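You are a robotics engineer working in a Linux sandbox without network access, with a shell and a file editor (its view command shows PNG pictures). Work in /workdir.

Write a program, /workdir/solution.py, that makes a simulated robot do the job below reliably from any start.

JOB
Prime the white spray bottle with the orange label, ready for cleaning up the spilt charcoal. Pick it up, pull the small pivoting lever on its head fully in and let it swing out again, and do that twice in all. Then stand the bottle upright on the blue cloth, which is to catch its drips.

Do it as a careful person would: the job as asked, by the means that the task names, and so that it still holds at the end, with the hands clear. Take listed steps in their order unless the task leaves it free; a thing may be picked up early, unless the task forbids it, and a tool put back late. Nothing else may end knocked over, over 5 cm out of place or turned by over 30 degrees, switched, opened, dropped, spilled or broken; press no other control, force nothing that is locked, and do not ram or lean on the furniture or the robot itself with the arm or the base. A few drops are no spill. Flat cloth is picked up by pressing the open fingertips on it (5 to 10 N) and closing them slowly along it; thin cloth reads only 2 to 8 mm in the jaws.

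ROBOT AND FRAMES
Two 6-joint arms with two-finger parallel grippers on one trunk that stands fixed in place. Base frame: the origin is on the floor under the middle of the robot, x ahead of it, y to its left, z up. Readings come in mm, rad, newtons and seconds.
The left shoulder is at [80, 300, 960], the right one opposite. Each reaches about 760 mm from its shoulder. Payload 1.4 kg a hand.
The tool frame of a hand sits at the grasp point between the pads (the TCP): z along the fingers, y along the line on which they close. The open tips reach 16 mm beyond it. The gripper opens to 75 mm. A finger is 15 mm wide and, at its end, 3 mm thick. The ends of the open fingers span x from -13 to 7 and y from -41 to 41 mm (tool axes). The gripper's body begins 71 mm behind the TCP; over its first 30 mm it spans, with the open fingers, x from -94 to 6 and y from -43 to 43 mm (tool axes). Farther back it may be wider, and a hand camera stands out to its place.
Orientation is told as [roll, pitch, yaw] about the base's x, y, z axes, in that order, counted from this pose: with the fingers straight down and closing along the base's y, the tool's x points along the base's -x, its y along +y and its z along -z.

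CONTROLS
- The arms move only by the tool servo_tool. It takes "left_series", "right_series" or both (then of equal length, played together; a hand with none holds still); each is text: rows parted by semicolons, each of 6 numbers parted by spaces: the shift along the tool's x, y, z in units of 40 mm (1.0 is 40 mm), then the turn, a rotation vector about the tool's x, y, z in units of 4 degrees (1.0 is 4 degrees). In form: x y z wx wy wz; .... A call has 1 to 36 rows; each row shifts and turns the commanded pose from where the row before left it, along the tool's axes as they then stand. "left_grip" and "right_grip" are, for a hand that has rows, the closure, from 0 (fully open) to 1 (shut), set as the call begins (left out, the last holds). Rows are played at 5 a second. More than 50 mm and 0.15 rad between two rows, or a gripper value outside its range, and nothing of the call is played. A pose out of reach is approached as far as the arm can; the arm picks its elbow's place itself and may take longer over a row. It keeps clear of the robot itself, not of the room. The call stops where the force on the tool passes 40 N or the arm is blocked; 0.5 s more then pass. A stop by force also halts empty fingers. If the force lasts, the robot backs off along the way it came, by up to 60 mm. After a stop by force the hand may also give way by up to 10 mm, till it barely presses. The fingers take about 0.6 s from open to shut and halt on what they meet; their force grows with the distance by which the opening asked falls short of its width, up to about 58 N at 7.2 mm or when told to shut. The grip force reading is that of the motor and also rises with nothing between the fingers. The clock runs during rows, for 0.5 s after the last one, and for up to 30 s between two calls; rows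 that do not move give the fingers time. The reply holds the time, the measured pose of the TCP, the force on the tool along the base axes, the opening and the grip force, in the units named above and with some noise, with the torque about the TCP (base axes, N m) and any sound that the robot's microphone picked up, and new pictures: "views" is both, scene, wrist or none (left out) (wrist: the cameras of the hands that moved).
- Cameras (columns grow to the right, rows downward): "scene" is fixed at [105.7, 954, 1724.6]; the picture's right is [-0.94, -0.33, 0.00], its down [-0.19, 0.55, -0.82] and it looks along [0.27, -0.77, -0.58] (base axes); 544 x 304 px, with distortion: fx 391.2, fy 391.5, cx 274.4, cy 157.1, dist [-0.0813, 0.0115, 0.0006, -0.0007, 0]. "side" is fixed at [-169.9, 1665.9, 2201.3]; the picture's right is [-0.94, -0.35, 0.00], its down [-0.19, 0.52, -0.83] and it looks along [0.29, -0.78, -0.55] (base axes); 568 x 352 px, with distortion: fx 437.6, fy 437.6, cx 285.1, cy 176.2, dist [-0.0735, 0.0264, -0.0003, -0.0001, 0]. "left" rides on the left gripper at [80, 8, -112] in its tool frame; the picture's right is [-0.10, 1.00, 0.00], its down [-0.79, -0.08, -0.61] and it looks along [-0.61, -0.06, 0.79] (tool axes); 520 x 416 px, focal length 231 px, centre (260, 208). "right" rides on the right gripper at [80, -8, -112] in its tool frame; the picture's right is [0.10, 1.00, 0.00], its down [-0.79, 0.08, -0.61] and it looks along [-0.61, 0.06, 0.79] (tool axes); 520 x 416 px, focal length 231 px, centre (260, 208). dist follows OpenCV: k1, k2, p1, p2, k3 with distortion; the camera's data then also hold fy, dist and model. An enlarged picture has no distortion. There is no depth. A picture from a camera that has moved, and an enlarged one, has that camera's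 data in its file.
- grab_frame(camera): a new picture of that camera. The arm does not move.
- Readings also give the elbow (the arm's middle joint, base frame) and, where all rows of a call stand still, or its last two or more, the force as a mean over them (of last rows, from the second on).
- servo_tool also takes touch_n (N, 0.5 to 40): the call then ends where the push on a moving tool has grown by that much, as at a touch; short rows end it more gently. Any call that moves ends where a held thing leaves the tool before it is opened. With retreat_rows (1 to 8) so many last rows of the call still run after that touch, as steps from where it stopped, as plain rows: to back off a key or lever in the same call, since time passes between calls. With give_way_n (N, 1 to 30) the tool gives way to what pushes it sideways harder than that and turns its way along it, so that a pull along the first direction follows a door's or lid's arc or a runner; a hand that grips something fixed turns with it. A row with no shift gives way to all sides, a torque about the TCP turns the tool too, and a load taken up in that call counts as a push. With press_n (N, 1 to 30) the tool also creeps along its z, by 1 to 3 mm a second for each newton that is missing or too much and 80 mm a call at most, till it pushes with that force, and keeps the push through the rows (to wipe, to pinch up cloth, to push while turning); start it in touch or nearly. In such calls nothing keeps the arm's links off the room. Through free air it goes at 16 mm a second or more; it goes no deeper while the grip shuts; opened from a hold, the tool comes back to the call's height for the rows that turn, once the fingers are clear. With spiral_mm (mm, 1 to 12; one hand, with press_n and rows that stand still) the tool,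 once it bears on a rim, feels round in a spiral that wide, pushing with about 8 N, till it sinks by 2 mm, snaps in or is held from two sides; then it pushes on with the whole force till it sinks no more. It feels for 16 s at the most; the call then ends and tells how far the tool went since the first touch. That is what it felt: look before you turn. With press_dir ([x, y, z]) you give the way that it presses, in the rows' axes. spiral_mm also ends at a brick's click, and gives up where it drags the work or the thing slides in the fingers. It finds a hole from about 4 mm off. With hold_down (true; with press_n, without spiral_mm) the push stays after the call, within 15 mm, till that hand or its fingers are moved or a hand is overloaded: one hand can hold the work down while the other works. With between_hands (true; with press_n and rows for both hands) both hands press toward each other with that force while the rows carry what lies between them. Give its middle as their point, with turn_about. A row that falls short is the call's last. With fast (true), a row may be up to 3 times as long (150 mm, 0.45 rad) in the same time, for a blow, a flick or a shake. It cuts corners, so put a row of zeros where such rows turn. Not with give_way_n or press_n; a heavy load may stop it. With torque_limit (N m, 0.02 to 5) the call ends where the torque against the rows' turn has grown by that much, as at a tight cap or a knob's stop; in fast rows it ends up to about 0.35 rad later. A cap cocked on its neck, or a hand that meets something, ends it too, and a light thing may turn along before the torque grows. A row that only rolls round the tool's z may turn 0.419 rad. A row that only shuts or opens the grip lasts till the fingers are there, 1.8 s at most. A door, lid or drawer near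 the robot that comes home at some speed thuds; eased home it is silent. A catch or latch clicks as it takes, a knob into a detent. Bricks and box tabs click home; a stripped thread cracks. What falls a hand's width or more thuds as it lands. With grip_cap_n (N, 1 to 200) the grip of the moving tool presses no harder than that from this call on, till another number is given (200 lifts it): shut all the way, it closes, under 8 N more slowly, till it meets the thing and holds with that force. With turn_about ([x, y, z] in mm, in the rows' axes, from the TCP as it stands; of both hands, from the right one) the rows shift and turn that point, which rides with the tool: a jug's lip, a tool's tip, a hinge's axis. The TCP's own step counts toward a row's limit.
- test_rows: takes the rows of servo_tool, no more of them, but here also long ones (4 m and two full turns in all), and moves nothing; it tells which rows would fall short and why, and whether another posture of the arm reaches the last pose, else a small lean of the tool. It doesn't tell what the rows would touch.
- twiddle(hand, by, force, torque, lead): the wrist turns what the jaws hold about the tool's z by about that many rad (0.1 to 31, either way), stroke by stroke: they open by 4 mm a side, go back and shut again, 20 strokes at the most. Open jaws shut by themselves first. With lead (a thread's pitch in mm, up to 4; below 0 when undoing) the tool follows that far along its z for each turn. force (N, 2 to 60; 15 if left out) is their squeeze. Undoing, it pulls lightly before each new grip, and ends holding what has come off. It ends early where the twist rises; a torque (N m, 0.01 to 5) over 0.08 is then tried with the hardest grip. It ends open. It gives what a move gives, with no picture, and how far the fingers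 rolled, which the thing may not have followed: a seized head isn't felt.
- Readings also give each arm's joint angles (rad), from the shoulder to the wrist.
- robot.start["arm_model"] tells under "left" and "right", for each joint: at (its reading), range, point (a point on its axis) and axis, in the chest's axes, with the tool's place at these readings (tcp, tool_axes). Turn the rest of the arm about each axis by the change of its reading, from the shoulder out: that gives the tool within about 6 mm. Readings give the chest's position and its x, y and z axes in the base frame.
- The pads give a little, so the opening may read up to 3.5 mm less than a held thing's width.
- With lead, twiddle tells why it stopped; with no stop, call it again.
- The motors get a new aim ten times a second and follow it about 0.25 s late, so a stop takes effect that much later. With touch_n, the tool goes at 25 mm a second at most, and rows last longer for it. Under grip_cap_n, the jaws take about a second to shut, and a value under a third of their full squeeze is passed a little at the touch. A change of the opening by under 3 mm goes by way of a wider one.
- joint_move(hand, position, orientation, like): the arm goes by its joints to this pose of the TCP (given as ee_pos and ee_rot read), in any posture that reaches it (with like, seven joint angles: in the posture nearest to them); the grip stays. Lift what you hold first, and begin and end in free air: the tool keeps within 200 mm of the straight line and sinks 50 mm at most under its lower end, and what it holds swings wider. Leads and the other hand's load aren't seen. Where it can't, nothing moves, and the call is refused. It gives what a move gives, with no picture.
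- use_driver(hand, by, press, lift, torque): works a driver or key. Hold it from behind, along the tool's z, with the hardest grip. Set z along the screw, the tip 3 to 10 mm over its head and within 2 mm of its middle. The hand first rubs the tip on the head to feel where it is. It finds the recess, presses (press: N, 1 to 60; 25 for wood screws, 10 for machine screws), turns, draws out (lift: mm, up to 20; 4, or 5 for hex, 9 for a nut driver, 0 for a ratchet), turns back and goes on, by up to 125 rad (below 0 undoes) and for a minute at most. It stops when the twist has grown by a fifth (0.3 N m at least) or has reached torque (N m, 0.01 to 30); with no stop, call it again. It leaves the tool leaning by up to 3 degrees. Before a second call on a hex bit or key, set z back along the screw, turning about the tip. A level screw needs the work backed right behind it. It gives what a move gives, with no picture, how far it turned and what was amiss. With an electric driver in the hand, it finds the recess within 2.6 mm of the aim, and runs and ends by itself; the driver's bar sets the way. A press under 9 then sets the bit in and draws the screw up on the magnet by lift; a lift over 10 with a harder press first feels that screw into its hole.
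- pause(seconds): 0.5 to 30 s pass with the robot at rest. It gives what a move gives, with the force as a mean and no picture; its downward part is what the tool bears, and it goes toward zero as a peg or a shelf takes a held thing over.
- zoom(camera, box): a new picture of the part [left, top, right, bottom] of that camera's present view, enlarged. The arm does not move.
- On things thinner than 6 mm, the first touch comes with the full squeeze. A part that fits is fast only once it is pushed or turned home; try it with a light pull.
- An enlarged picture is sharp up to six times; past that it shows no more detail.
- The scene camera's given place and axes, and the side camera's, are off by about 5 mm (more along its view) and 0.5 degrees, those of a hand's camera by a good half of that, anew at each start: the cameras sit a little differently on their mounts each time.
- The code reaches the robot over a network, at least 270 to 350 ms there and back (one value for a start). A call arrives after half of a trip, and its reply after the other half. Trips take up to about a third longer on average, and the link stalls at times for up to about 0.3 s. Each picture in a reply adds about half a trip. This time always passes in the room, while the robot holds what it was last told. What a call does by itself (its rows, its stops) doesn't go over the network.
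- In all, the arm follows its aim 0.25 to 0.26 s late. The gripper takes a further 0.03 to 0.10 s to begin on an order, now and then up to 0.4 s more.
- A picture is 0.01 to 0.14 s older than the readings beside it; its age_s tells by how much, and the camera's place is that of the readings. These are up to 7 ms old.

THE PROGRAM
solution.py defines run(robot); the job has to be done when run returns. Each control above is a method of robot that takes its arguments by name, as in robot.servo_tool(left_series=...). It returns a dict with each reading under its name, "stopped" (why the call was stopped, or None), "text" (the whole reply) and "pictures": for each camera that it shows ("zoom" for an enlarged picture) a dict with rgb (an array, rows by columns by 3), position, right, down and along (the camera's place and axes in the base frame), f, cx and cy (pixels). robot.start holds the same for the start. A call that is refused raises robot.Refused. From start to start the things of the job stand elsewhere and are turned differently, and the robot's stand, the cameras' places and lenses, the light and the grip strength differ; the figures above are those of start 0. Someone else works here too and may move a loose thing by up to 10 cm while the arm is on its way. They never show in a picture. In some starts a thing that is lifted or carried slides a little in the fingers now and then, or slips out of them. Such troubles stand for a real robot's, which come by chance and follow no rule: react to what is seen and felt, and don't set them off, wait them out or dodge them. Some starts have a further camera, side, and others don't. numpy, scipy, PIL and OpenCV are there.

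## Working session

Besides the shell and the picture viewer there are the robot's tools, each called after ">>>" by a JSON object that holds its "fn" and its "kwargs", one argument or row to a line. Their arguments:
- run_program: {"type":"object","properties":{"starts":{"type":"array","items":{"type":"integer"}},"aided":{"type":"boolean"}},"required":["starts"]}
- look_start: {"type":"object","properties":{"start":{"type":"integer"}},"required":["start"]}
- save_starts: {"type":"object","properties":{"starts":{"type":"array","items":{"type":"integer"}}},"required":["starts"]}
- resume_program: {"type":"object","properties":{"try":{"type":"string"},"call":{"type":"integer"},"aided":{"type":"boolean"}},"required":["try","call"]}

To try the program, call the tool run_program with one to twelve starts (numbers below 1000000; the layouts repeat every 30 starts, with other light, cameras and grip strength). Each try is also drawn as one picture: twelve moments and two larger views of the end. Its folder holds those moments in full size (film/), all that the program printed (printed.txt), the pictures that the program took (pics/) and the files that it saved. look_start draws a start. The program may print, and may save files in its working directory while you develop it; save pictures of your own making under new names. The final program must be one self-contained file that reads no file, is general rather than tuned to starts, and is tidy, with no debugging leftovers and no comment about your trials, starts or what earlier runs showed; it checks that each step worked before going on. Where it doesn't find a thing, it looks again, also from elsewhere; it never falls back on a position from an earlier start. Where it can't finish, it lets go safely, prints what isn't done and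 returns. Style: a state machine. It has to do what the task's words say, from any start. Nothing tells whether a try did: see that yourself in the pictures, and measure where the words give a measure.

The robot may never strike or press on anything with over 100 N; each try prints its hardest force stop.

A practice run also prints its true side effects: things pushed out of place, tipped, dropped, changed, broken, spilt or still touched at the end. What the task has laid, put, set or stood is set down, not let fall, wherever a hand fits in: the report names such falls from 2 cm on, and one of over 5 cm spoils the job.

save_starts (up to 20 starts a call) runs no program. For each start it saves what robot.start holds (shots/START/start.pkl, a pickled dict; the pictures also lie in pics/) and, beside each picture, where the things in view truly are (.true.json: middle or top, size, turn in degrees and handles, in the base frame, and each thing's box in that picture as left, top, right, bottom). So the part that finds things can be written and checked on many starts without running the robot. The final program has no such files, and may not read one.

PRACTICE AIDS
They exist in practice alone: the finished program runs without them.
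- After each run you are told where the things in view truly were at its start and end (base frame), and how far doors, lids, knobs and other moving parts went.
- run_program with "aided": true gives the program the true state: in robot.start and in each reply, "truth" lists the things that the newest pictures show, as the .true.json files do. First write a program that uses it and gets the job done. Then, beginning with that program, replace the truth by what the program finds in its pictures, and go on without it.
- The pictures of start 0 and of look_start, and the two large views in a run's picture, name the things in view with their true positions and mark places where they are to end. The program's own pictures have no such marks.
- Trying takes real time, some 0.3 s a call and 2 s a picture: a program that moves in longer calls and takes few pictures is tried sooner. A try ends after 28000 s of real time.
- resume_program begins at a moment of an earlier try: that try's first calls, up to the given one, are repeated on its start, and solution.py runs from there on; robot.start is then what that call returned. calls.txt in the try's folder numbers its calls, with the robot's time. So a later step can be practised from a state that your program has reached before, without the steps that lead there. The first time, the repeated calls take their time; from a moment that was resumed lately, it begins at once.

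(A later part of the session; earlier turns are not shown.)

View /workdir/dev/m0.png

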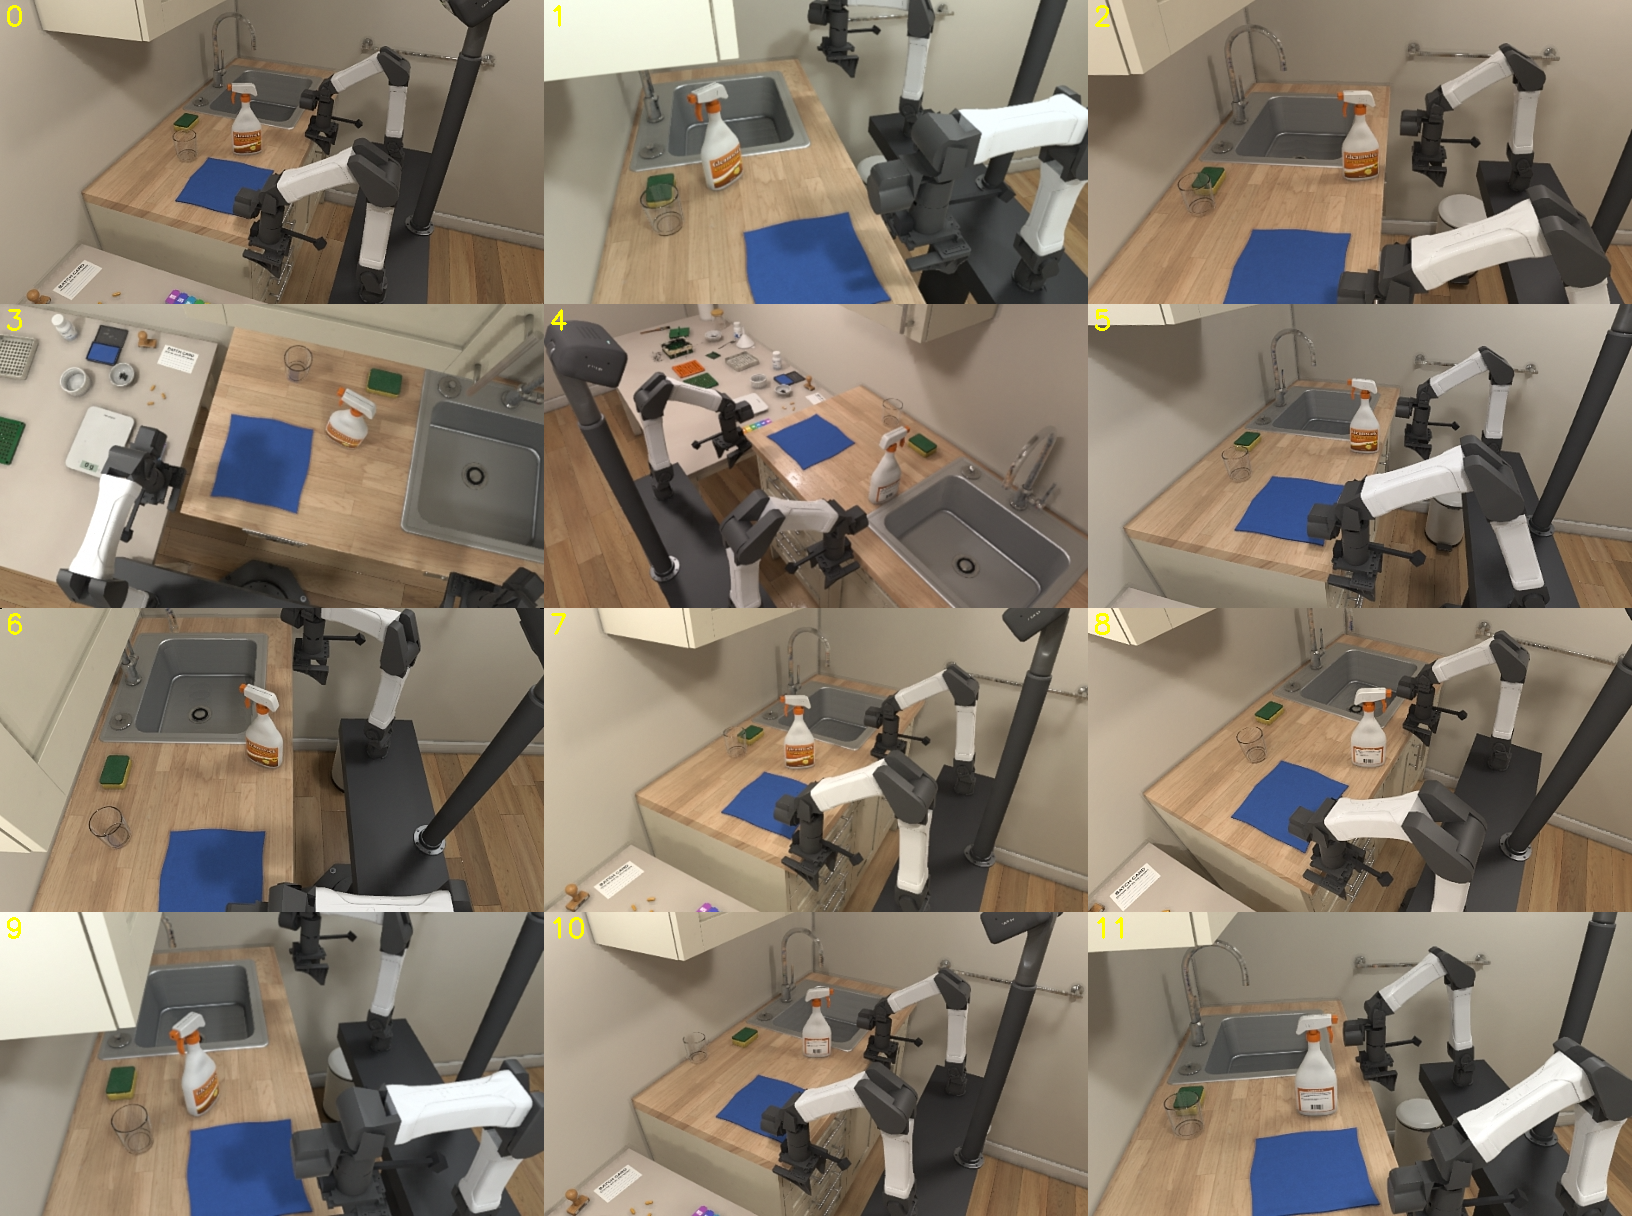

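View /workdir/dev/m12.png

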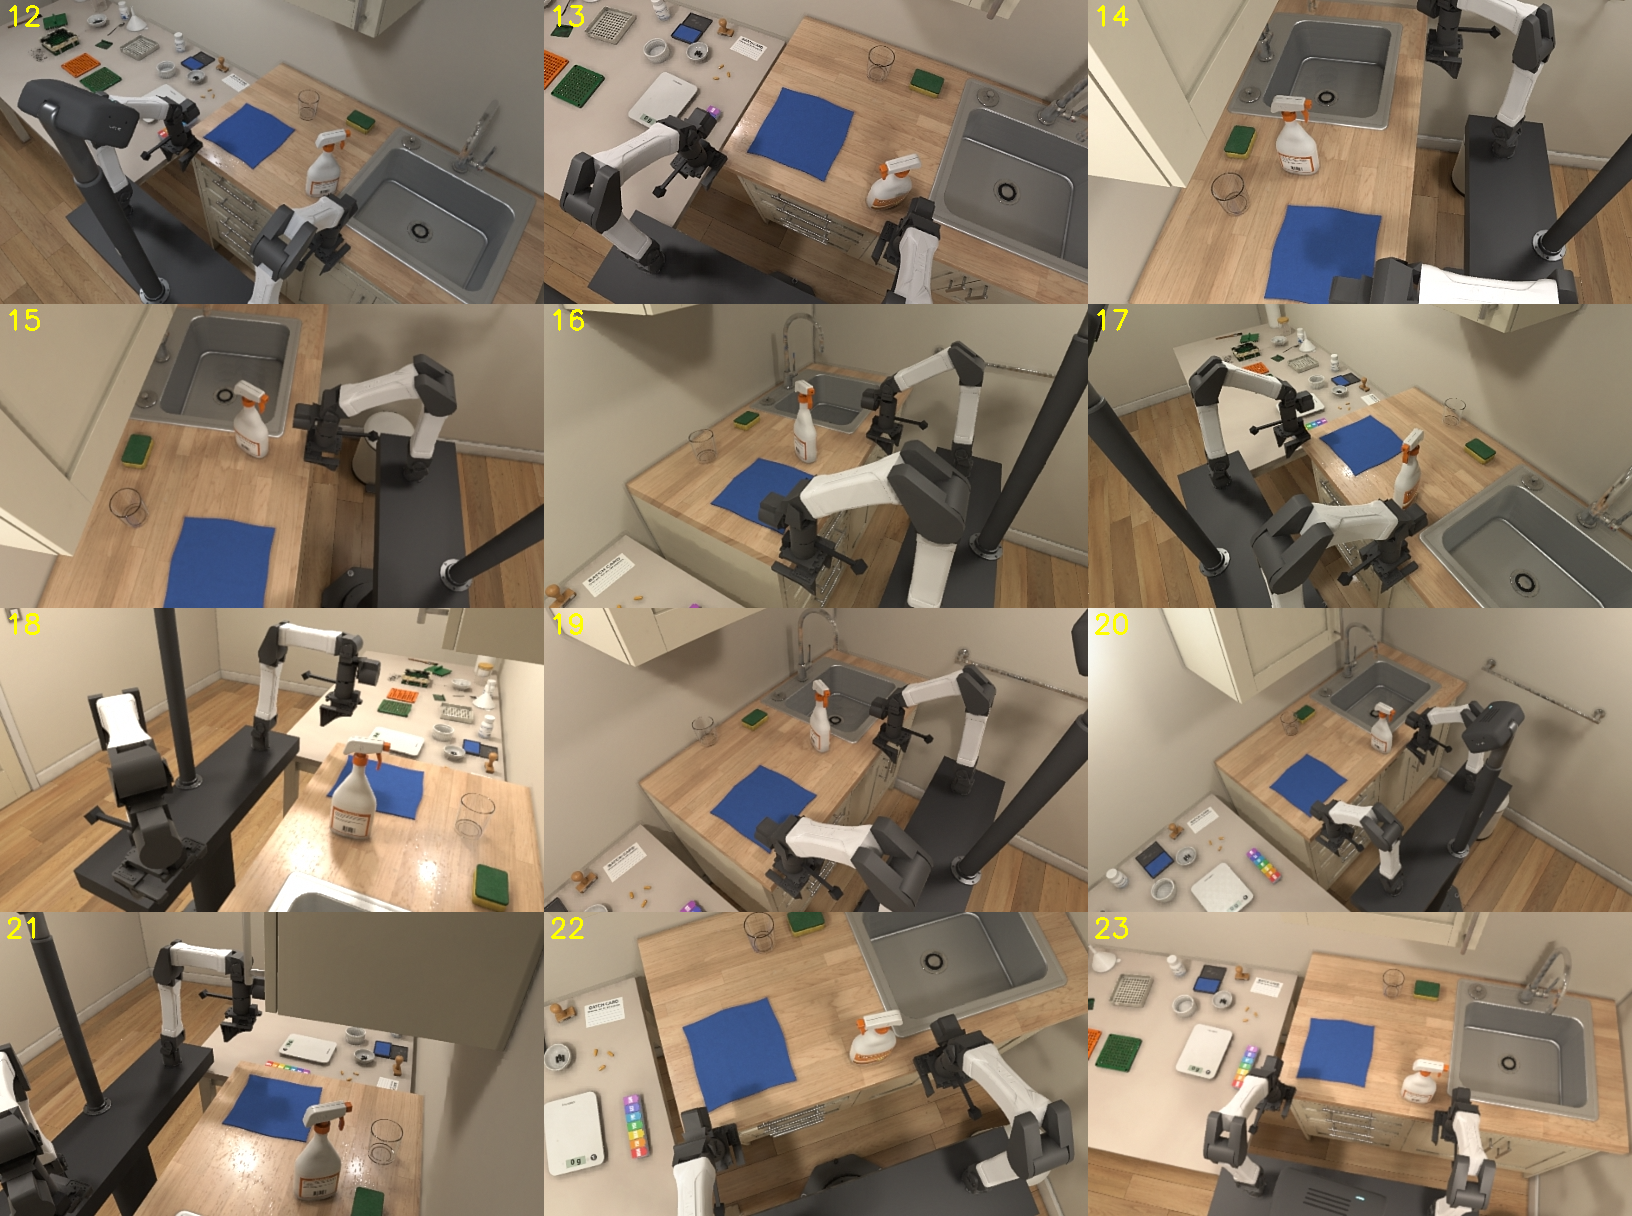

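View /workdir/dev/m24.png

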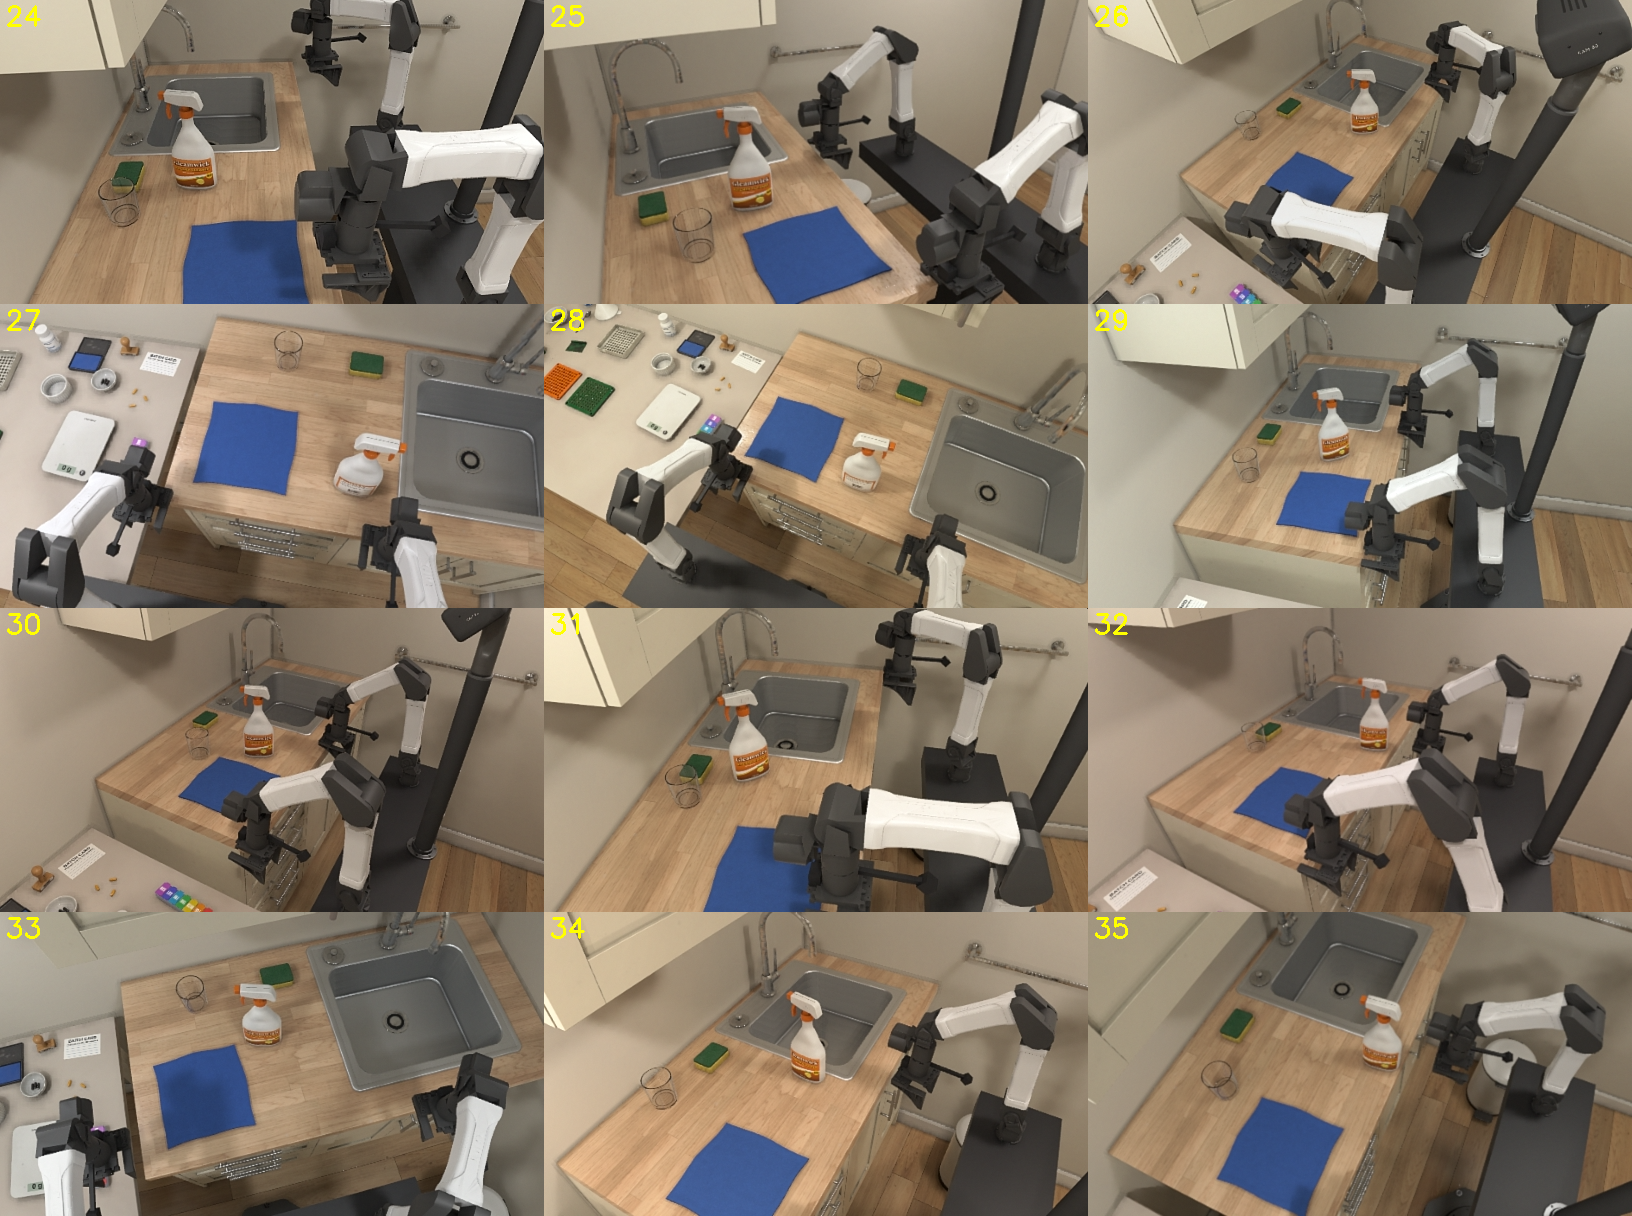

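```bash
cd /workdir; cat > solution.py <<'E'
import numpy as np, pickle
def run(robot):
    s=robot.start
    print(s.keys())
    print(s['truth'] if 'truth' in s else None)
    import json
    out={}
    th={t['name']:t for t in s['truth']} if isinstance(s['truth'],list) else None
    b=th['spray bottle']
    for cam in ('scene','side'):
        p=s['pictures'][cam]
        for name,c,h in (('all',np.array(b['centre']),170),('head',np.array(b['centre'])+[0,0,90],75)):
            d=c-p['position']; z=d@p['along']; x=d@p['right']/z; y=d@p['down']/z
            r2=x*x+y*y; k=1+p['dist'][0]*r2+p['dist'][1]*r2*r2
            u=p['cx']+p['f']*x*k; v=p['cy']+p['f']*y*k; r=h*p['f']/z
            rr=robot.zoom(camera=cam,box=[int(u-r),int(v-r),int(u+r),int(v+r)])
            q=rr['pictures']['zoom']
            print(cam,name,[int(u-r),int(v-r),int(u+r),int(v+r)],{a:(b_.shape if a=='rgb' else b_) for a,b_ in q.items()},rr['clock'] if 'clock' in rr else None)
    print(rr['text'])
E
```

```text
(no output)
```

>>> {"fn": "run_program", "kwargs": {
  "starts": [25,11],
  "aided": true
}}

```text
start 25: the program ran to its end; ended at 2 s after 4 calls; force stops 0; side effects: none; picture: runs/003_start25/film.png
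truly, at the start (base frame, mm): spray bottle middle [643.0, -144.0, 1045.0], turned 171.0 degrees; spray bottle trigger middle [680.0, -150.0, 1135.0], turned to -0.0 degrees (shut 0.0, open 20.0); face cloth middle [572.0, 78.0, 913.0], its own corners [[441.0, 199.0, 913.0], [449.0, -44.0, 914.0], [695.0, -37.0, 913.0], [687.0, 205.0, 914.0]], 100% lying open; pill box's Monday lid middle [422.0, 446.0, 784.0], turned to -0.0 degrees (shut 0.0, open 125.0); pill box's Tuesday lid middle [448.0, 445.0, 784.0], turned to -0.0 degrees (shut 0.0, open 125.0); pill box's Wednesday lid middle [474.0, 443.0, 784.0], turned to -0.0 degrees (shut 0.0, open 125.0); pill box's Thursday lid middle [500.0, 441.0, 784.0], turned to -0.0 degrees (shut 0.0, open 125.0); pill box middle [500.0, 442.0, 771.0], turned -4.0 degrees; pill box's Friday lid middle [526.0, 439.0, 784.0], turned to -0.0 degrees (shut 0.0, open 125.0); pill box's Saturday lid middle [552.0, 437.0, 784.0], turned to -0.0 degrees (shut 0.0, open 125.0); pill box's Sunday lid middle [578.0, 436.0, 784.0], turned to -0.0 degrees (shut 0.0, open 125.0); kitchen scale tare button middle [450.0, 581.0, 779.0], slid to -0.0 (shut 0.0, open 2.0); kitchen scale middle [540.0, 630.0, 769.0], turned -94.0 degrees; top sink unit drawer middle [626.0, 2.0, 779.0], slid to 0.0 (shut 0.0, open 475.0)
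truly, at the end (base frame, mm): spray bottle middle [643.0, -144.0, 1045.0], turned 171.0 degrees; spray bottle trigger middle [680.0, -150.0, 1135.0], turned to -0.0 degrees (shut 0.0, open 20.0); face cloth middle [572.0, 78.0, 913.0], its own corners [[441.0, 199.0, 913.0], [449.0, -44.0, 914.0], [695.0, -37.0, 913.0], [687.0, 205.0, 914.0]], 100% lying open; pill box's Monday lid middle [422.0, 446.0, 784.0], turned to -0.0 degrees (shut 0.0, open 125.0); pill box's Tuesday lid middle [448.0, 445.0, 784.0], turned to -0.0 degrees (shut 0.0, open 125.0); pill box's Wednesday lid middle [474.0, 443.0, 784.0], turned to -0.0 degrees (shut 0.0, open 125.0); pill box's Thursday lid middle [500.0, 441.0, 784.0], turned to -0.0 degrees (shut 0.0, open 125.0); pill box middle [500.0, 442.0, 771.0], turned -4.0 degrees; pill box's Friday lid middle [526.0, 439.0, 784.0], turned to -0.0 degrees (shut 0.0, open 125.0); pill box's Saturday lid middle [552.0, 437.0, 784.0], turned to -0.0 degrees (shut 0.0, open 125.0); pill box's Sunday lid middle [578.0, 436.0, 784.0], turned to -0.0 degrees (shut 0.0, open 125.0); kitchen scale tare button middle [450.0, 581.0, 779.0], slid to -0.0 (shut 0.0, open 2.0); kitchen scale middle [540.0, 630.0, 769.0], turned -94.0 degrees; top sink unit drawer middle [626.0, 2.0, 779.0], slid to 0.0 (shut 0.0, open 475.0)
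truly, parts that move: spray bottle trigger turns from 0 (shut) to 20 (open) degrees: -0 at the start, -0 to -0 on the way, -0 at the end; pill box's Monday lid turns from 0 (shut) to 125 (open) degrees: -0 at the start, -0 to -0 on the way, -0 at the end; pill box's Tuesday lid turns from 0 (shut) to 125 (open) degrees: -0 at the start, -0 to -0 on the way, -0 at the end; pill box's Wednesday lid turns from 0 (shut) to 125 (open) degrees: -0 at the start, -0 to -0 on the way, -0 at the end; pill box's Thursday lid turns from 0 (shut) to 125 (open) degrees: -0 at the start, -0 to -0 on the way, -0 at the end; pill box's Friday lid turns from 0 (shut) to 125 (open) degrees: -0 at the start, -0 to -0 on the way, -0 at the end; pill box's Saturday lid turns from 0 (shut) to 125 (open) degrees: -0 at the start, -0 to -0 on the way, -0 at the end; pill box's Sunday lid turns from 0 (shut) to 125 (open) degrees: -0 at the start, -0 to -0 on the way, -0 at the end
0, 442.0, 771.0], 'size': [184.0, 42.0, 22.0], 'yaw': -4.0, 'tilt': 0, 'foot_top_z': [760.0, 782.0]}, {'name': "pill box's Friday lid", 'centre': [526.0, 439.0, 784.0], 'handles': [[524.0, 417.0, 783.0]], 'moves': 'turns', 'axis': [-1.0, 0.07, 0.0], 'pivot': [528.0, 461.0, 783.0], 'now': -0.0, 'shut_open': [0.0, 125.0]}, {'name': "pill box's Saturday lid", 'centre': [552.0, 437.0, 784.0], 'handles': [[550.0, 415.0, 783.0]], 'moves': 'turns', 'axis': [-1.0, 0.07, 0.0], 'pivot': [553.0, 459.0, 783.0], 'now': -0.0, 'shut_open': [0.0, 125.0]}, {'name': "pill box's Sunday lid", 'centre': [578.0, 436.0, 784.0], 'handles': [[576.0, 414.0, 783.0]], 'moves': 'turns', 'axis': [-1.0, 0.07, 0.0], 'pivot': [579.0, 458.0, 783.0], 'now': -0.0, 'shut_open': [0.0, 125.0]}, {'name': 'kitchen scale tare button', 'centre': [450.0, 581.0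, 779.0], 'handles': [[450.0, 581.0, 781.0]], 'moves': 'slides', 'axis': [0.0, 0.0, -1.0], 'now': -0.0, 'shut_open': [0.0, 2.0]}, {'name': 'kitchen scale', 'centre': [540.0, 630.0, 769.0], 'size': [170.0, 220.0, 18.0], 'yaw': -94.0, 'tilt': 0, 'foot_top_z': [760.0, 778.0]}, {'name': 'top sink unit drawer', 'centre': [626.0, 2.0, 779.0], 'handles': [[380.0, 2.0, 796.0]], 'moves': 'slides', 'axis': [-1.0, 0.0, 0.0], 'now': 0.0, 'shut_open': [0.0, 475.0]}]
scene all [130, 93, 270, 232] {'position': array([ 818.9,  683.3, 1515.9]), 'right': array([-0.9115,  0.4113,  0.    ]), 'down': array([ 0.1982,  0.4392, -0.8763]), 'along': array([-0.3604, -0.7987, -0.4818]), 'f': 853.9, 'cx': 436.4, 'cy': 141.6, 'age_s': 0.067, 'rgb': (307, 544, 3)} None
scene head [164, 97, 229, 161] {'position': array([ 818.9,  683.3, 1515.9]), 'right': array([-0.9115,  0.4113,  0.    ]), 'down': array([ 0.1982,  0.4392, -0.8763]), 'along': array([-0.3604, -0.7987, -0.4818]), 'f': 1864.2, 'cx': 645.5, 'cy': 288.5, 'age_s': 0.08, 'rgb': (307, 544, 3)} None
side all [205, 133, 289, 218] {'position': array([ 558.5, 1405.2, 1882.9]), 'right': array([-0.9991,  0.043 ,  0.    ]), 'down': array([ 0.0205,  0.4769, -0.8787]), 'along': array([-0.0378, -0.8779, -0.4773]), 'f': 1802.0, 'cx': 441.5, 'cy': 178.4, 'age_s': 0.085, 'rgb': (351, 568, 3)} None
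side head [227, 136, 265, 174] {'position': array([ 558.5, 1405.2, 1882.9]), 'right': array([-0.9991,  0.043 ,  0.    ]), 'down': array([ 0.0205,  0.4769, -0.8787]), 'along': array([-0.0378, -0.8779, -0.4773]), 'f': 4028.7, 'cx': 644.2, 'cy': 371.0, 'age_s': 0.078, 'rgb': (351, 568, 3)} None
9.21 times; it has an f, cx and cy of its own

start 11: the program ran to its end; ended at 2 s after 4 calls; force stops 0; side effects: none; picture: runs/003_start11/film.png
truly, at the start (base frame, mm): spray bottle middle [538.0, -137.0, 1045.0], turned -6.0 degrees; spray bottle trigger middle [501.0, -133.0, 1135.0], turned to -0.0 degrees (shut 0.0, open 20.0); face cloth middle [572.0, 78.0, 913.0], its own corners [[441.0, 199.0, 913.0], [449.0, -44.0, 914.0], [695.0, -37.0, 913.0], [687.0, 205.0, 914.0]], 100% lying open; pill box's Monday lid middle [422.0, 446.0, 784.0], turned to -0.0 degrees (shut 0.0, open 125.0); pill box's Tuesday lid middle [448.0, 445.0, 784.0], turned to -0.0 degrees (shut 0.0, open 125.0); pill box's Wednesday lid middle [474.0, 443.0, 784.0], turned to -0.0 degrees (shut 0.0, open 125.0); pill box's Thursday lid middle [500.0, 441.0, 784.0], turned to -0.0 degrees (shut 0.0, open 125.0); pill box middle [500.0, 442.0, 771.0], turned -4.0 degrees; pill box's Friday lid middle [526.0, 439.0, 784.0], turned to -0.0 degrees (shut 0.0, open 125.0); pill box's Saturday lid middle [552.0, 437.0, 784.0], turned to -0.0 degrees (shut 0.0, open 125.0); pill box's Sunday lid middle [578.0, 436.0, 784.0], turned to -0.0 degrees (shut 0.0, open 125.0); kitchen scale tare button middle [450.0, 581.0, 779.0], slid to -0.0 (shut 0.0, open 2.0); kitchen scale middle [540.0, 630.0, 769.0], turned -94.0 degrees; top sink unit drawer middle [626.0, 2.0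, 779.0], slid to 0.0 (shut 0.0, open 475.0)
truly, at the end (base frame, mm): spray bottle middle [538.0, -137.0, 1045.0], turned -6.0 degrees; spray bottle trigger middle [501.0, -133.0, 1135.0], turned to -0.0 degrees (shut 0.0, open 20.0); face cloth middle [572.0, 78.0, 913.0], its own corners [[441.0, 199.0, 913.0], [449.0, -44.0, 914.0], [695.0, -37.0, 913.0], [687.0, 205.0, 914.0]], 100% lying open; pill box's Monday lid middle [422.0, 446.0, 784.0], turned to -0.0 degrees (shut 0.0, open 125.0); pill box's Tuesday lid middle [448.0, 445.0, 784.0], turned to -0.0 degrees (shut 0.0, open 125.0); pill box's Wednesday lid middle [474.0, 443.0, 784.0], turned to -0.0 degrees (shut 0.0, open 125.0); pill box's Thursday lid middle [500.0, 441.0, 784.0], turned to -0.0 degrees (shut 0.0, open 125.0); pill box middle [500.0, 442.0, 771.0], turned -4.0 degrees; pill box's Friday lid middle [526.0, 439.0, 784.0], turned to -0.0 degrees (shut 0.0, open 125.0); pill box's Saturday lid middle [552.0, 437.0, 784.0], turned to -0.0 degrees (shut 0.0, open 125.0); pill box's Sunday lid middle [578.0, 436.0, 784.0], turned to -0.0 degrees (shut 0.0, open 125.0); kitchen scale tare button middle [450.0, 581.0, 779.0], slid to -0.0 (shut 0.0, open 2.0); kitchen scale middle [540.0, 630.0, 769.0], turned -94.0 degrees; top sink unit drawer middle [626.0, 2.0, 779.0], slid to 0.0 (shut 0.0, open 475.0)
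truly, parts that move: spray bottle trigger turns from 0 (shut) to 20 (open) degrees: -0 at the start, -0 to -0 on the way, -0 at the end; pill box's Monday lid turns from 0 (shut) to 125 (open) degrees: -0 at the start, -0 to -0 on the way, -0 at the end; pill box's Tuesday lid turns from 0 (shut) to 125 (open) degrees: -0 at the start, -0 to -0 on the way, -0 at the end; pill box's Wednesday lid turns from 0 (shut) to 125 (open) degrees: -0 at the start, -0 to -0 on the way, -0 at the end; pill box's Thursday lid turns from 0 (shut) to 125 (open) degrees: -0 at the start, -0 to -0 on the way, -0 at the end; pill box's Friday lid turns from 0 (shut) to 125 (open) degrees: -0 at the start, -0 to -0 on the way, -0 at the end; pill box's Saturday lid turns from 0 (shut) to 125 (open) degrees: -0 at the start, -0 to -0 on the way, -0 at the end; pill box's Sunday lid turns from 0 (shut) to 125 (open) degrees: -0 at the start, -0 to -0 on the way, -0 at the end
 442.0, 771.0], 'size': [184.0, 42.0, 22.0], 'yaw': -4.0, 'tilt': 0, 'foot_top_z': [760.0, 782.0]}, {'name': "pill box's Friday lid", 'centre': [526.0, 439.0, 784.0], 'handles': [[524.0, 417.0, 783.0]], 'moves': 'turns', 'axis': [-1.0, 0.07, 0.0], 'pivot': [528.0, 461.0, 783.0], 'now': -0.0, 'shut_open': [0.0, 125.0]}, {'name': "pill box's Saturday lid", 'centre': [552.0, 437.0, 784.0], 'handles': [[550.0, 415.0, 783.0]], 'moves': 'turns', 'axis': [-1.0, 0.07, 0.0], 'pivot': [553.0, 459.0, 783.0], 'now': -0.0, 'shut_open': [0.0, 125.0]}, {'name': "pill box's Sunday lid", 'centre': [578.0, 436.0, 784.0], 'handles': [[576.0, 414.0, 783.0]], 'moves': 'turns', 'axis': [-1.0, 0.07, 0.0], 'pivot': [579.0, 458.0, 783.0], 'now': -0.0, 'shut_open': [0.0, 125.0]}, {'name': 'kitchen scale tare button', 'centre': [450.0, 581.0,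 779.0], 'handles': [[450.0, 581.0, 781.0]], 'moves': 'slides', 'axis': [0.0, 0.0, -1.0], 'now': -0.0, 'shut_open': [0.0, 2.0]}, {'name': 'kitchen scale', 'centre': [540.0, 630.0, 769.0], 'size': [170.0, 220.0, 18.0], 'yaw': -94.0, 'tilt': 0, 'foot_top_z': [760.0, 778.0]}, {'name': 'top sink unit drawer', 'centre': [626.0, 2.0, 779.0], 'handles': [[380.0, 2.0, 796.0]], 'moves': 'slides', 'axis': [-1.0, 0.0, 0.0], 'now': 0.0, 'shut_open': [0.0, 475.0]}]
scene all [157, 87, 295, 225] {'position': array([ 566.4,  708. , 1518.5]), 'right': array([-0.9848,  0.1735,  0.    ]), 'down': array([ 0.0858,  0.4869, -0.8692]), 'along': array([-0.1508, -0.8561, -0.4944]), 'f': 863.0, 'cx': 379.8, 'cy': 156.1, 'age_s': 0.019, 'rgb': (307, 544, 3)} None
scene head [191, 90, 255, 154] {'position': array([ 566.4,  708. , 1518.5]), 'right': array([-0.9848,  0.1735,  0.    ]), 'down': array([ 0.0858,  0.4869, -0.8692]), 'along': array([-0.1508, -0.8561, -0.4944]), 'f': 1866.6, 'cx': 518.5, 'cy': 322.0, 'age_s': 0.043, 'rgb': (307, 544, 3)} None
side all [230, 141, 298, 209] {'position': array([ 750.3, 1769. , 2153.2]), 'right': array([-0.9864,  0.1643,  0.    ]), 'down': array([ 0.0825,  0.4953, -0.8648]), 'along': array([-0.1421, -0.853 , -0.5021]), 'f': 2255.2, 'cx': 392.7, 'cy': 181.7, 'age_s': 0.047, 'rgb': (351, 568, 3)} None
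side head [249, 144, 279, 174] {'position': array([ 750.3, 1769. , 2153.2]), 'right': array([-0.9864,  0.1643,  0.    ]), 'down': array([ 0.0825,  0.4953, -0.8648]), 'along': array([-0.1421, -0.853 , -0.5021]), 'f': 5109.0, 'cx': 530.5, 'cy': 376.4, 'age_s': 0.034, 'rgb': (351, 568, 3)} None
11.68 times; it has an f, cx and cy of its own
```

```bash
cd /workdir; ls -R runs | head -60; cat runs/003_start25/calls.txt; python3 -c "
from PIL import Image
import glob,numpy as np,cv2
fs=sorted(glob.glob('runs/003_start25/pics/*zoom*.png'))[:2]+sorted(glob.glob('runs/003_start11/pics/*zoom*.png'))[:2]
ims=[cv2.resize(cv2.imread(f),None,fx=1.6,fy=1.6,interpolation=cv2.INTER_CUBIC) for f in fs]
cv2.imwrite('dev/v.png',np.vstack([np.hstack(ims[:2]),np.hstack(ims[2:])]))
"
```

```text
runs:
003_start11
003_start25

runs/003_start11:
calls.txt
film
film.png
pics
printed.txt
solution.py

runs/003_start11/film:
00_0s.png
01_0s.png
02_0s.png
03_0s.png
04_0s.png
05_0s.png
06_2s.png
07_2s.png
08_2s.png
09_2s.png
10_2s.png
11_2s.png

runs/003_start11/pics:
000_left.json
000_left.png
000_right.json
000_right.png
000_scene.json
000_scene.png
000_side.json
000_side.png
001_zoom.json
001_zoom.png
002_zoom.json
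002_zoom.png
003_zoom.json
003_zoom.png
004_zoom.json
004_zoom.png

runs/003_start25:
calls.txt
film
film.png
pics
printed.txt
solution.py

runs/003_start25/film:
00_0s.png
01_0s.png
02_0s.png
03_0s.png
04_0s.png
05_0s.png
06_2s.png
1 0.2 s zoom
2 0.7 s zoom
3 1.1 s zoom
4 1.6 s zoom
```

View /workdir/dev/v.png

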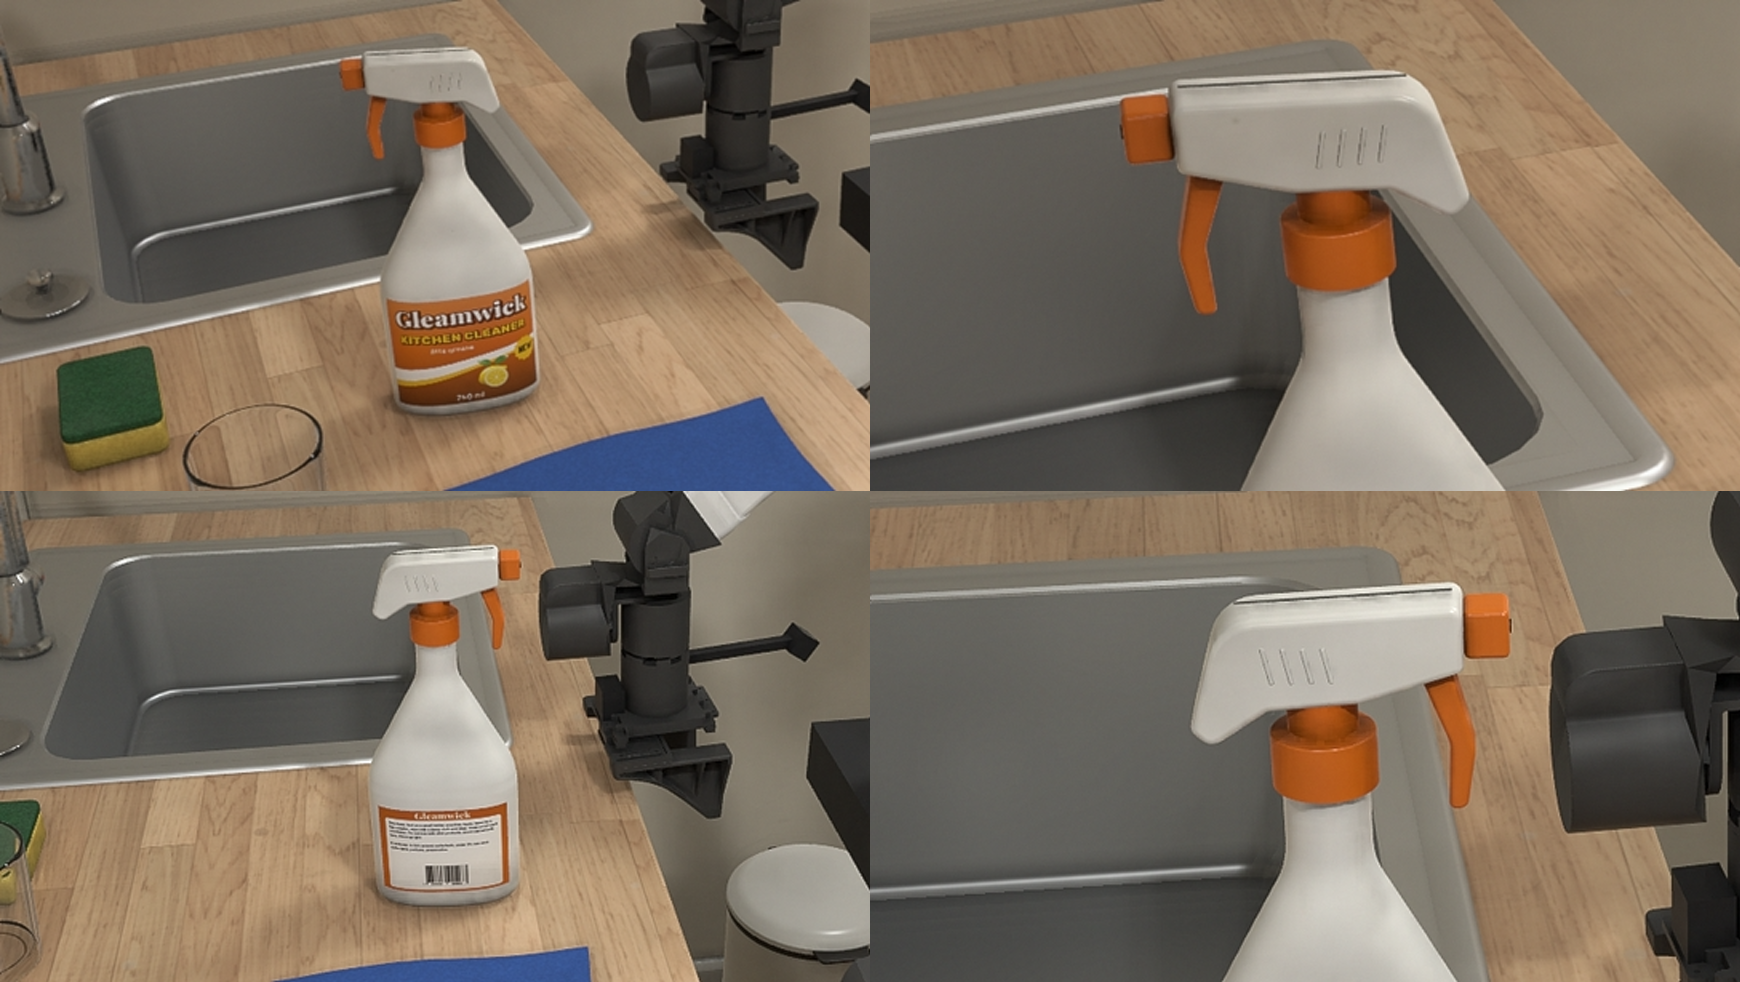

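```bash
cd /workdir; cat > dev/rect.py <<'E'
import json,cv2,numpy as np,sys
def rect(f,c,yaw,u0,u1,z0,z1,s,off=0):
    p=json.load(open(f+'.json')); im=cv2.imread(f+'.png')
    n=np.array([np.cos(yaw),np.sin(yaw),0]); w=np.array([-n[1],n[0],0])
    U,Z=np.meshgrid(np.arange(u0,u1,1/s),np.arange(z1,z0,-1/s))
    P=np.array([c[0],c[1],910])+U[...,None]*n+Z[...,None]*np.array([0,0,1])+off*w-p['position']
    z=P@p['along']; x=p['cx']+p['f']*(P@p['right'])/z; y=p['cy']+p['f']*(P@p['down'])/z
    o=cv2.remap(im,x.astype('f4'),y.astype('f4'),cv2.INTER_CUBIC)
    for u in range(int(np.ceil(u0/10))*10,u1,10):
        cv2.line(o,(int((u-u0)*s),0),(int((u-u0)*s),9999),(255,100,0),1); cv2.putText(o,str(u),(int((u-u0)*s)+2,12),0,0.4,(0,255,255),1)
    for u in range(int(np.ceil(z0/10))*10,z1,10):
        cv2.line(o,(0,int((z1-u)*s)),(9999,int((z1-u)*s)),(255,100,0),1); cv2.putText(o,str(u),(2,int((z1-u)*s)-2),0,0.4,(0,255,255),1)
    return o
if __name__=='__main__':
    a=rect('runs/003_start11/pics/002_zoom',(538,-137),np.radians(174),-70,80,160,290,6)
    b=rect('runs/003_start11/pics/001_zoom',(538,-137),np.radians(174),-80,80,-30,230,3)
    cv2.imwrite('dev/v.png',np.hstack([a,b]))
E
python3 dev/rect.py
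```

```text
(no output)
```

View /workdir/dev/v.png

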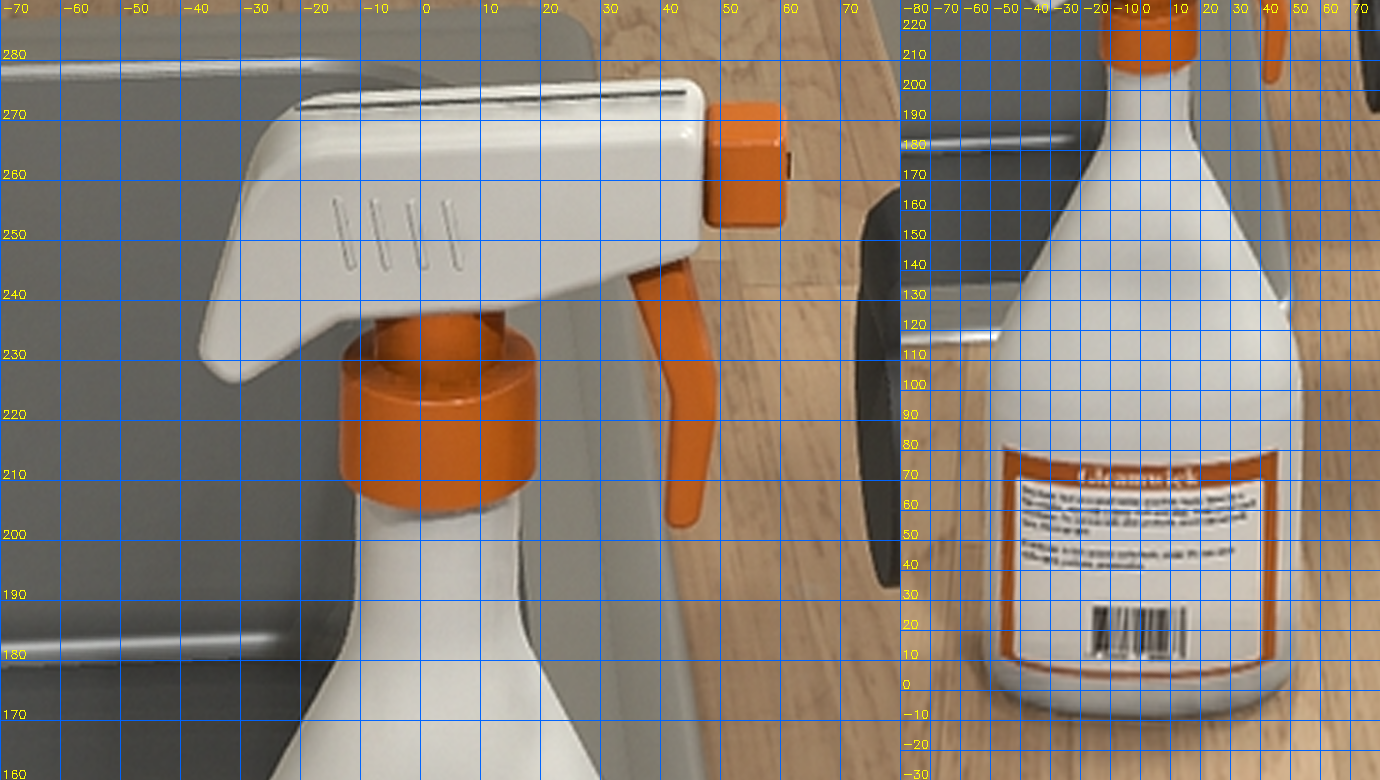

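```bash
cd /workdir; cat > dev/kin.py <<'E'
import numpy as np, math
from scipy.spatial.transform import Rotation as Rot
R0=np.diag([-1.,1,-1])
def rx(a): c,s=math.cos(a),math.sin(a); return np.array([[1,0,0],[0,c,-s],[0,s,c]])
def ry(a): c,s=math.cos(a),math.sin(a); return np.array([[c,0,s],[0,1,0],[-s,0,c]])
def rz(a): c,s=math.cos(a),math.sin(a); return np.array([[c,-s,0],[s,c,0],[0,0,1]])
def rpy(v): return rz(v[2])@ry(v[1])@rx(v[0])@R0
def level(yaw,dip): return rz(yaw)@ry(dip-math.pi/2)@R0
SIDE={'left':1,'right':-1}
L1,L2,L3,BEND=264.0,252.3,74.3,0.2401
WR=np.array([43.9,0,165.7])
LIM=np.array([[-2.583,3.019],[-1.536,2.059],[0.035,3.054],[-1.536,1.536],[0.035,3.107],[-2.059,2.059]])
def fk(hand,q):
    s=SIDE[hand]; A=rz(-s*q[0]); base=np.array([60,300*s,960.])
    d=lambda a:A@np.array([math.sin(a),0,math.cos(a)])
    sh=base+A@[20,0,0]; el=sh+L1*d(q[1]); w5=el+L2*d(q[1]+q[2]-BEND); t=q[1]+q[2]+q[3]; w=w5+L3*d(t)
    R=A@ry(t)@rx(-s*(q[4]-math.pi/2))@rz(-s*q[5])
    return w+R@WR,R,(sh,el,w5,w)
def ik(hand,p,R):
    s=SIDE[hand]; w=p-R@WR-np.array([60,300*s,960.])
    az=math.atan2(w[1],w[0]); M=rz(-az)@R
    t=math.atan2(M[0,2],M[2,2]); 
    if t<-0.5: t+=2*math.pi
    b=-math.asin(np.clip(M[1,2],-1,1)); c=math.atan2(M[1,0],M[1,1])
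    x=math.hypot(w[0],w[1])-20-L3*math.sin(t); z=w[2]-L3*math.cos(t)
    k=(x*x+z*z-L1*L1-L2*L2)/(2*L1*L2)
    if abs(k)>1: return None
    e=math.acos(k); a=math.atan2(x,z)-math.atan2(L2*math.sin(e),L1+L2*math.cos(e))
    return np.array([-s*az,a,e+BEND,t-a-e-BEND,math.pi/2-s*b,-s*c])
def margin(q): return -9 if q is None else min(np.min(np.minimum(q-LIM[:,0],LIM[:,1]-q)),q[2]-BEND-0.25)
def fk_model(m,q7):
    R=np.eye(3); t=np.zeros(3)
    for i in range(7):
        a=np.array(m['axis'][i]); 
        if not a.any(): continue
        Ri=Rot.from_rotvec(a/np.linalg.norm(a)*(q7[i]-m['at'][i])).as_matrix(); p=np.array(m['point'][i])
        t=t+R@(p-Ri@p); R=R@Ri
    return R@m['tcp']+t+[0,0,960],R@np.array(m['tool_axes']).T
if __name__=='__main__':
    import pickle
    s=pickle.load(open('shots/0/start.pkl','rb'))
    rng=np.random.default_rng(0)
    for h in SIDE:
        for k in range(4):
            q=np.array([0,.3,2,.2,1.57,0])+rng.uniform(-.8,.8,6)
            p,R,_=fk(h,q); p2,R2=fk_model(s['arm_model'][h],np.insert(q,2,0))
            print(h,np.round(p-p2,1),np.round(Rot.from_matrix(R.T@R2).magnitude(),3),np.round(ik(h,p,R)-q,3))
    import json,glob
    for i in range(30):
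        th={}
        for f in glob.glob(f'shots/{i}/pics/*.true.json'):
            for t in json.load(open(f))['things']: th.setdefault(t['name'],t)
        b=th['spray bottle']; c=np.array(b['centre']); c[2]=1005; n=np.radians(b['yaw']+180)
        out=[]
        for h in SIDE:
            for back in (1,0):
                yaw=n+(0 if back else np.pi)
                ms=[]
                for dip in (10,20,30):
                    R=level(yaw,np.radians(dip))
                    ms.append(min(margin(ik(h,c-R[:,2]*d,R)) for d in (0,50,100)))
                if max(ms)>0: out.append((h,'back' if back else 'front',np.round(ms,2).tolist()))
        print(i,c[:2],round((b['yaw'])%360-180),out)
E
python3 dev/kin.py
```

```text
left [-0.1 -0.2 -0.2] 0.0 [ 0. -0.  0.  0.  0.  0.]
left [ 0.1 -0.3  0.1] 0.0 [-0.  0.  0. -0.  0. -0.]
left [-0.2 -0.2  0.1] 0.0 [ 0. -0. -0.  0.  0.  0.]
left [-0.2 -0.2 -0.1] 0.0 [ 0.  0. -0.  0.  0. -0.]
right [0.3 0.2 0.1] 0.0 [-0. -0.  0.  0.  0. -0.]
right [-0.2 -0.   0.3] 0.0 [ 0.  0. -0.  0.  0.  0.]
right [0.3 0.1 0.1] 0.0 [-0.  0. -0.  0.  0. -0.]
right [ 0.1 -0.3  0.3] 0.0 [-0. -0.  0.  0.  0. -0.]
0 [ 583. -126.] 28 [('right', 'back', [0.72, 0.96, 1.1])]
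1 [ 674. -135.] 40 [('right', 'back', [0.85, 0.72, 0.36])]
2 [ 550. -242.] 13 [('right', 'back', [0.51, 0.75, 1.03])]
3 [ 648. -121.] 74 [('right', 'back', [0.2, -9.0, -9.0])]
4 [ 644. -200.] -5 [('right', 'back', [0.91, 1.08, 0.83])]
5 [ 539. -223.] 6 [('right', 'back', [0.48, 0.72, 1.0])]
6 [ 411. -227.] -24 [('left', 'back', [0.68, 0.63, 0.24]), ('right', 'back', [0.21, 0.4, 0.6])]
7 [613. -88.] 36 [('right', 'back', [0.91, 1.08, 0.83])]
8 [442. -65.] -155 [('right', 'front', [0.39, 0.64, 0.91])]
9 [613. -77.] 57 [('right', 'back', [0.59, 0.68, 0.57])]
10 [ 575. -208.] -151 [('right', 'front', [0.69, 0.93, 1.08])]
11 [ 538. -137.] 174 [('left', 'front', [0.59, 0.41, -9.0]), ('right', 'front', [0.7, 0.83, 0.94])]
12 [ 531. -176.] -38 [('left', 'back', [0.84, 0.59, 0.12]), ('right', 'back', [0.17, 0.35, 0.4])]
13 [ 471. -215.] 131 [('left', 'front', [0.92, 0.69, 0.3]), ('right', 'front', [-0.32, -0.05, 0.01])]
14 [ 640. -114.] 179 [('right', 'front', [1.0, 0.96, 0.68])]
15 [ 553. -285.] 151 [('right', 'front', [0.58, 0.69, 0.82])]
16 [558. -78.] 146 [('left', 'front', [0.99, 0.93, 0.64]), ('right', 'front', [0.16, 0.31, -0.15])]
17 [ 524. -162.] -158 [('right', 'front', [0.48, 0.72, 1.0])]
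18 [502. -53.] 5 [('left', 'back', [0.38, 0.51, 0.64]), ('right', 'back', [0.69, 0.85, 0.96])]
19 [ 580. -153.] 148 [('left', 'front', [0.67, 0.37, -9.0]), ('right', 'front', [0.28, 0.43, 0.59])]
20 [ 502. -191.] 179 [('left', 'front', [0.31, -9.0, -9.0]), ('right', 'front', [0.45, 0.7, 0.97])]
21 [ 707. -132.] 29 [('right', 'back', [0.81, 0.55, 0.04])]
22 [ 458. -144.] 85 [('left', 'front', [0.34, 0.47, 0.25])]
23 [ 454. -175.] -92 [('left', 'back', [0.46, 0.57, 0.15])]
24 [650. -94.] -7 [('left', 'back', [0.25, -9.0, -9.0]), ('right', 'back', [0.82, 0.78, 0.46])]
25 [ 643. -144.] -9 [('right', 'back', [0.86, 0.92, 0.68])]
26 [ 495. -222.] 35 [('right', 'back', [0.52, 0.76, 0.89])]
27 [ 509. -214.] -95 []
28 [507. -63.] -85 [('left', 'back', [0.35, 0.48, 0.5])]
29 [ 606. -100.] 35 [('right', 'back', [0.87, 1.11, 0.9])]
```

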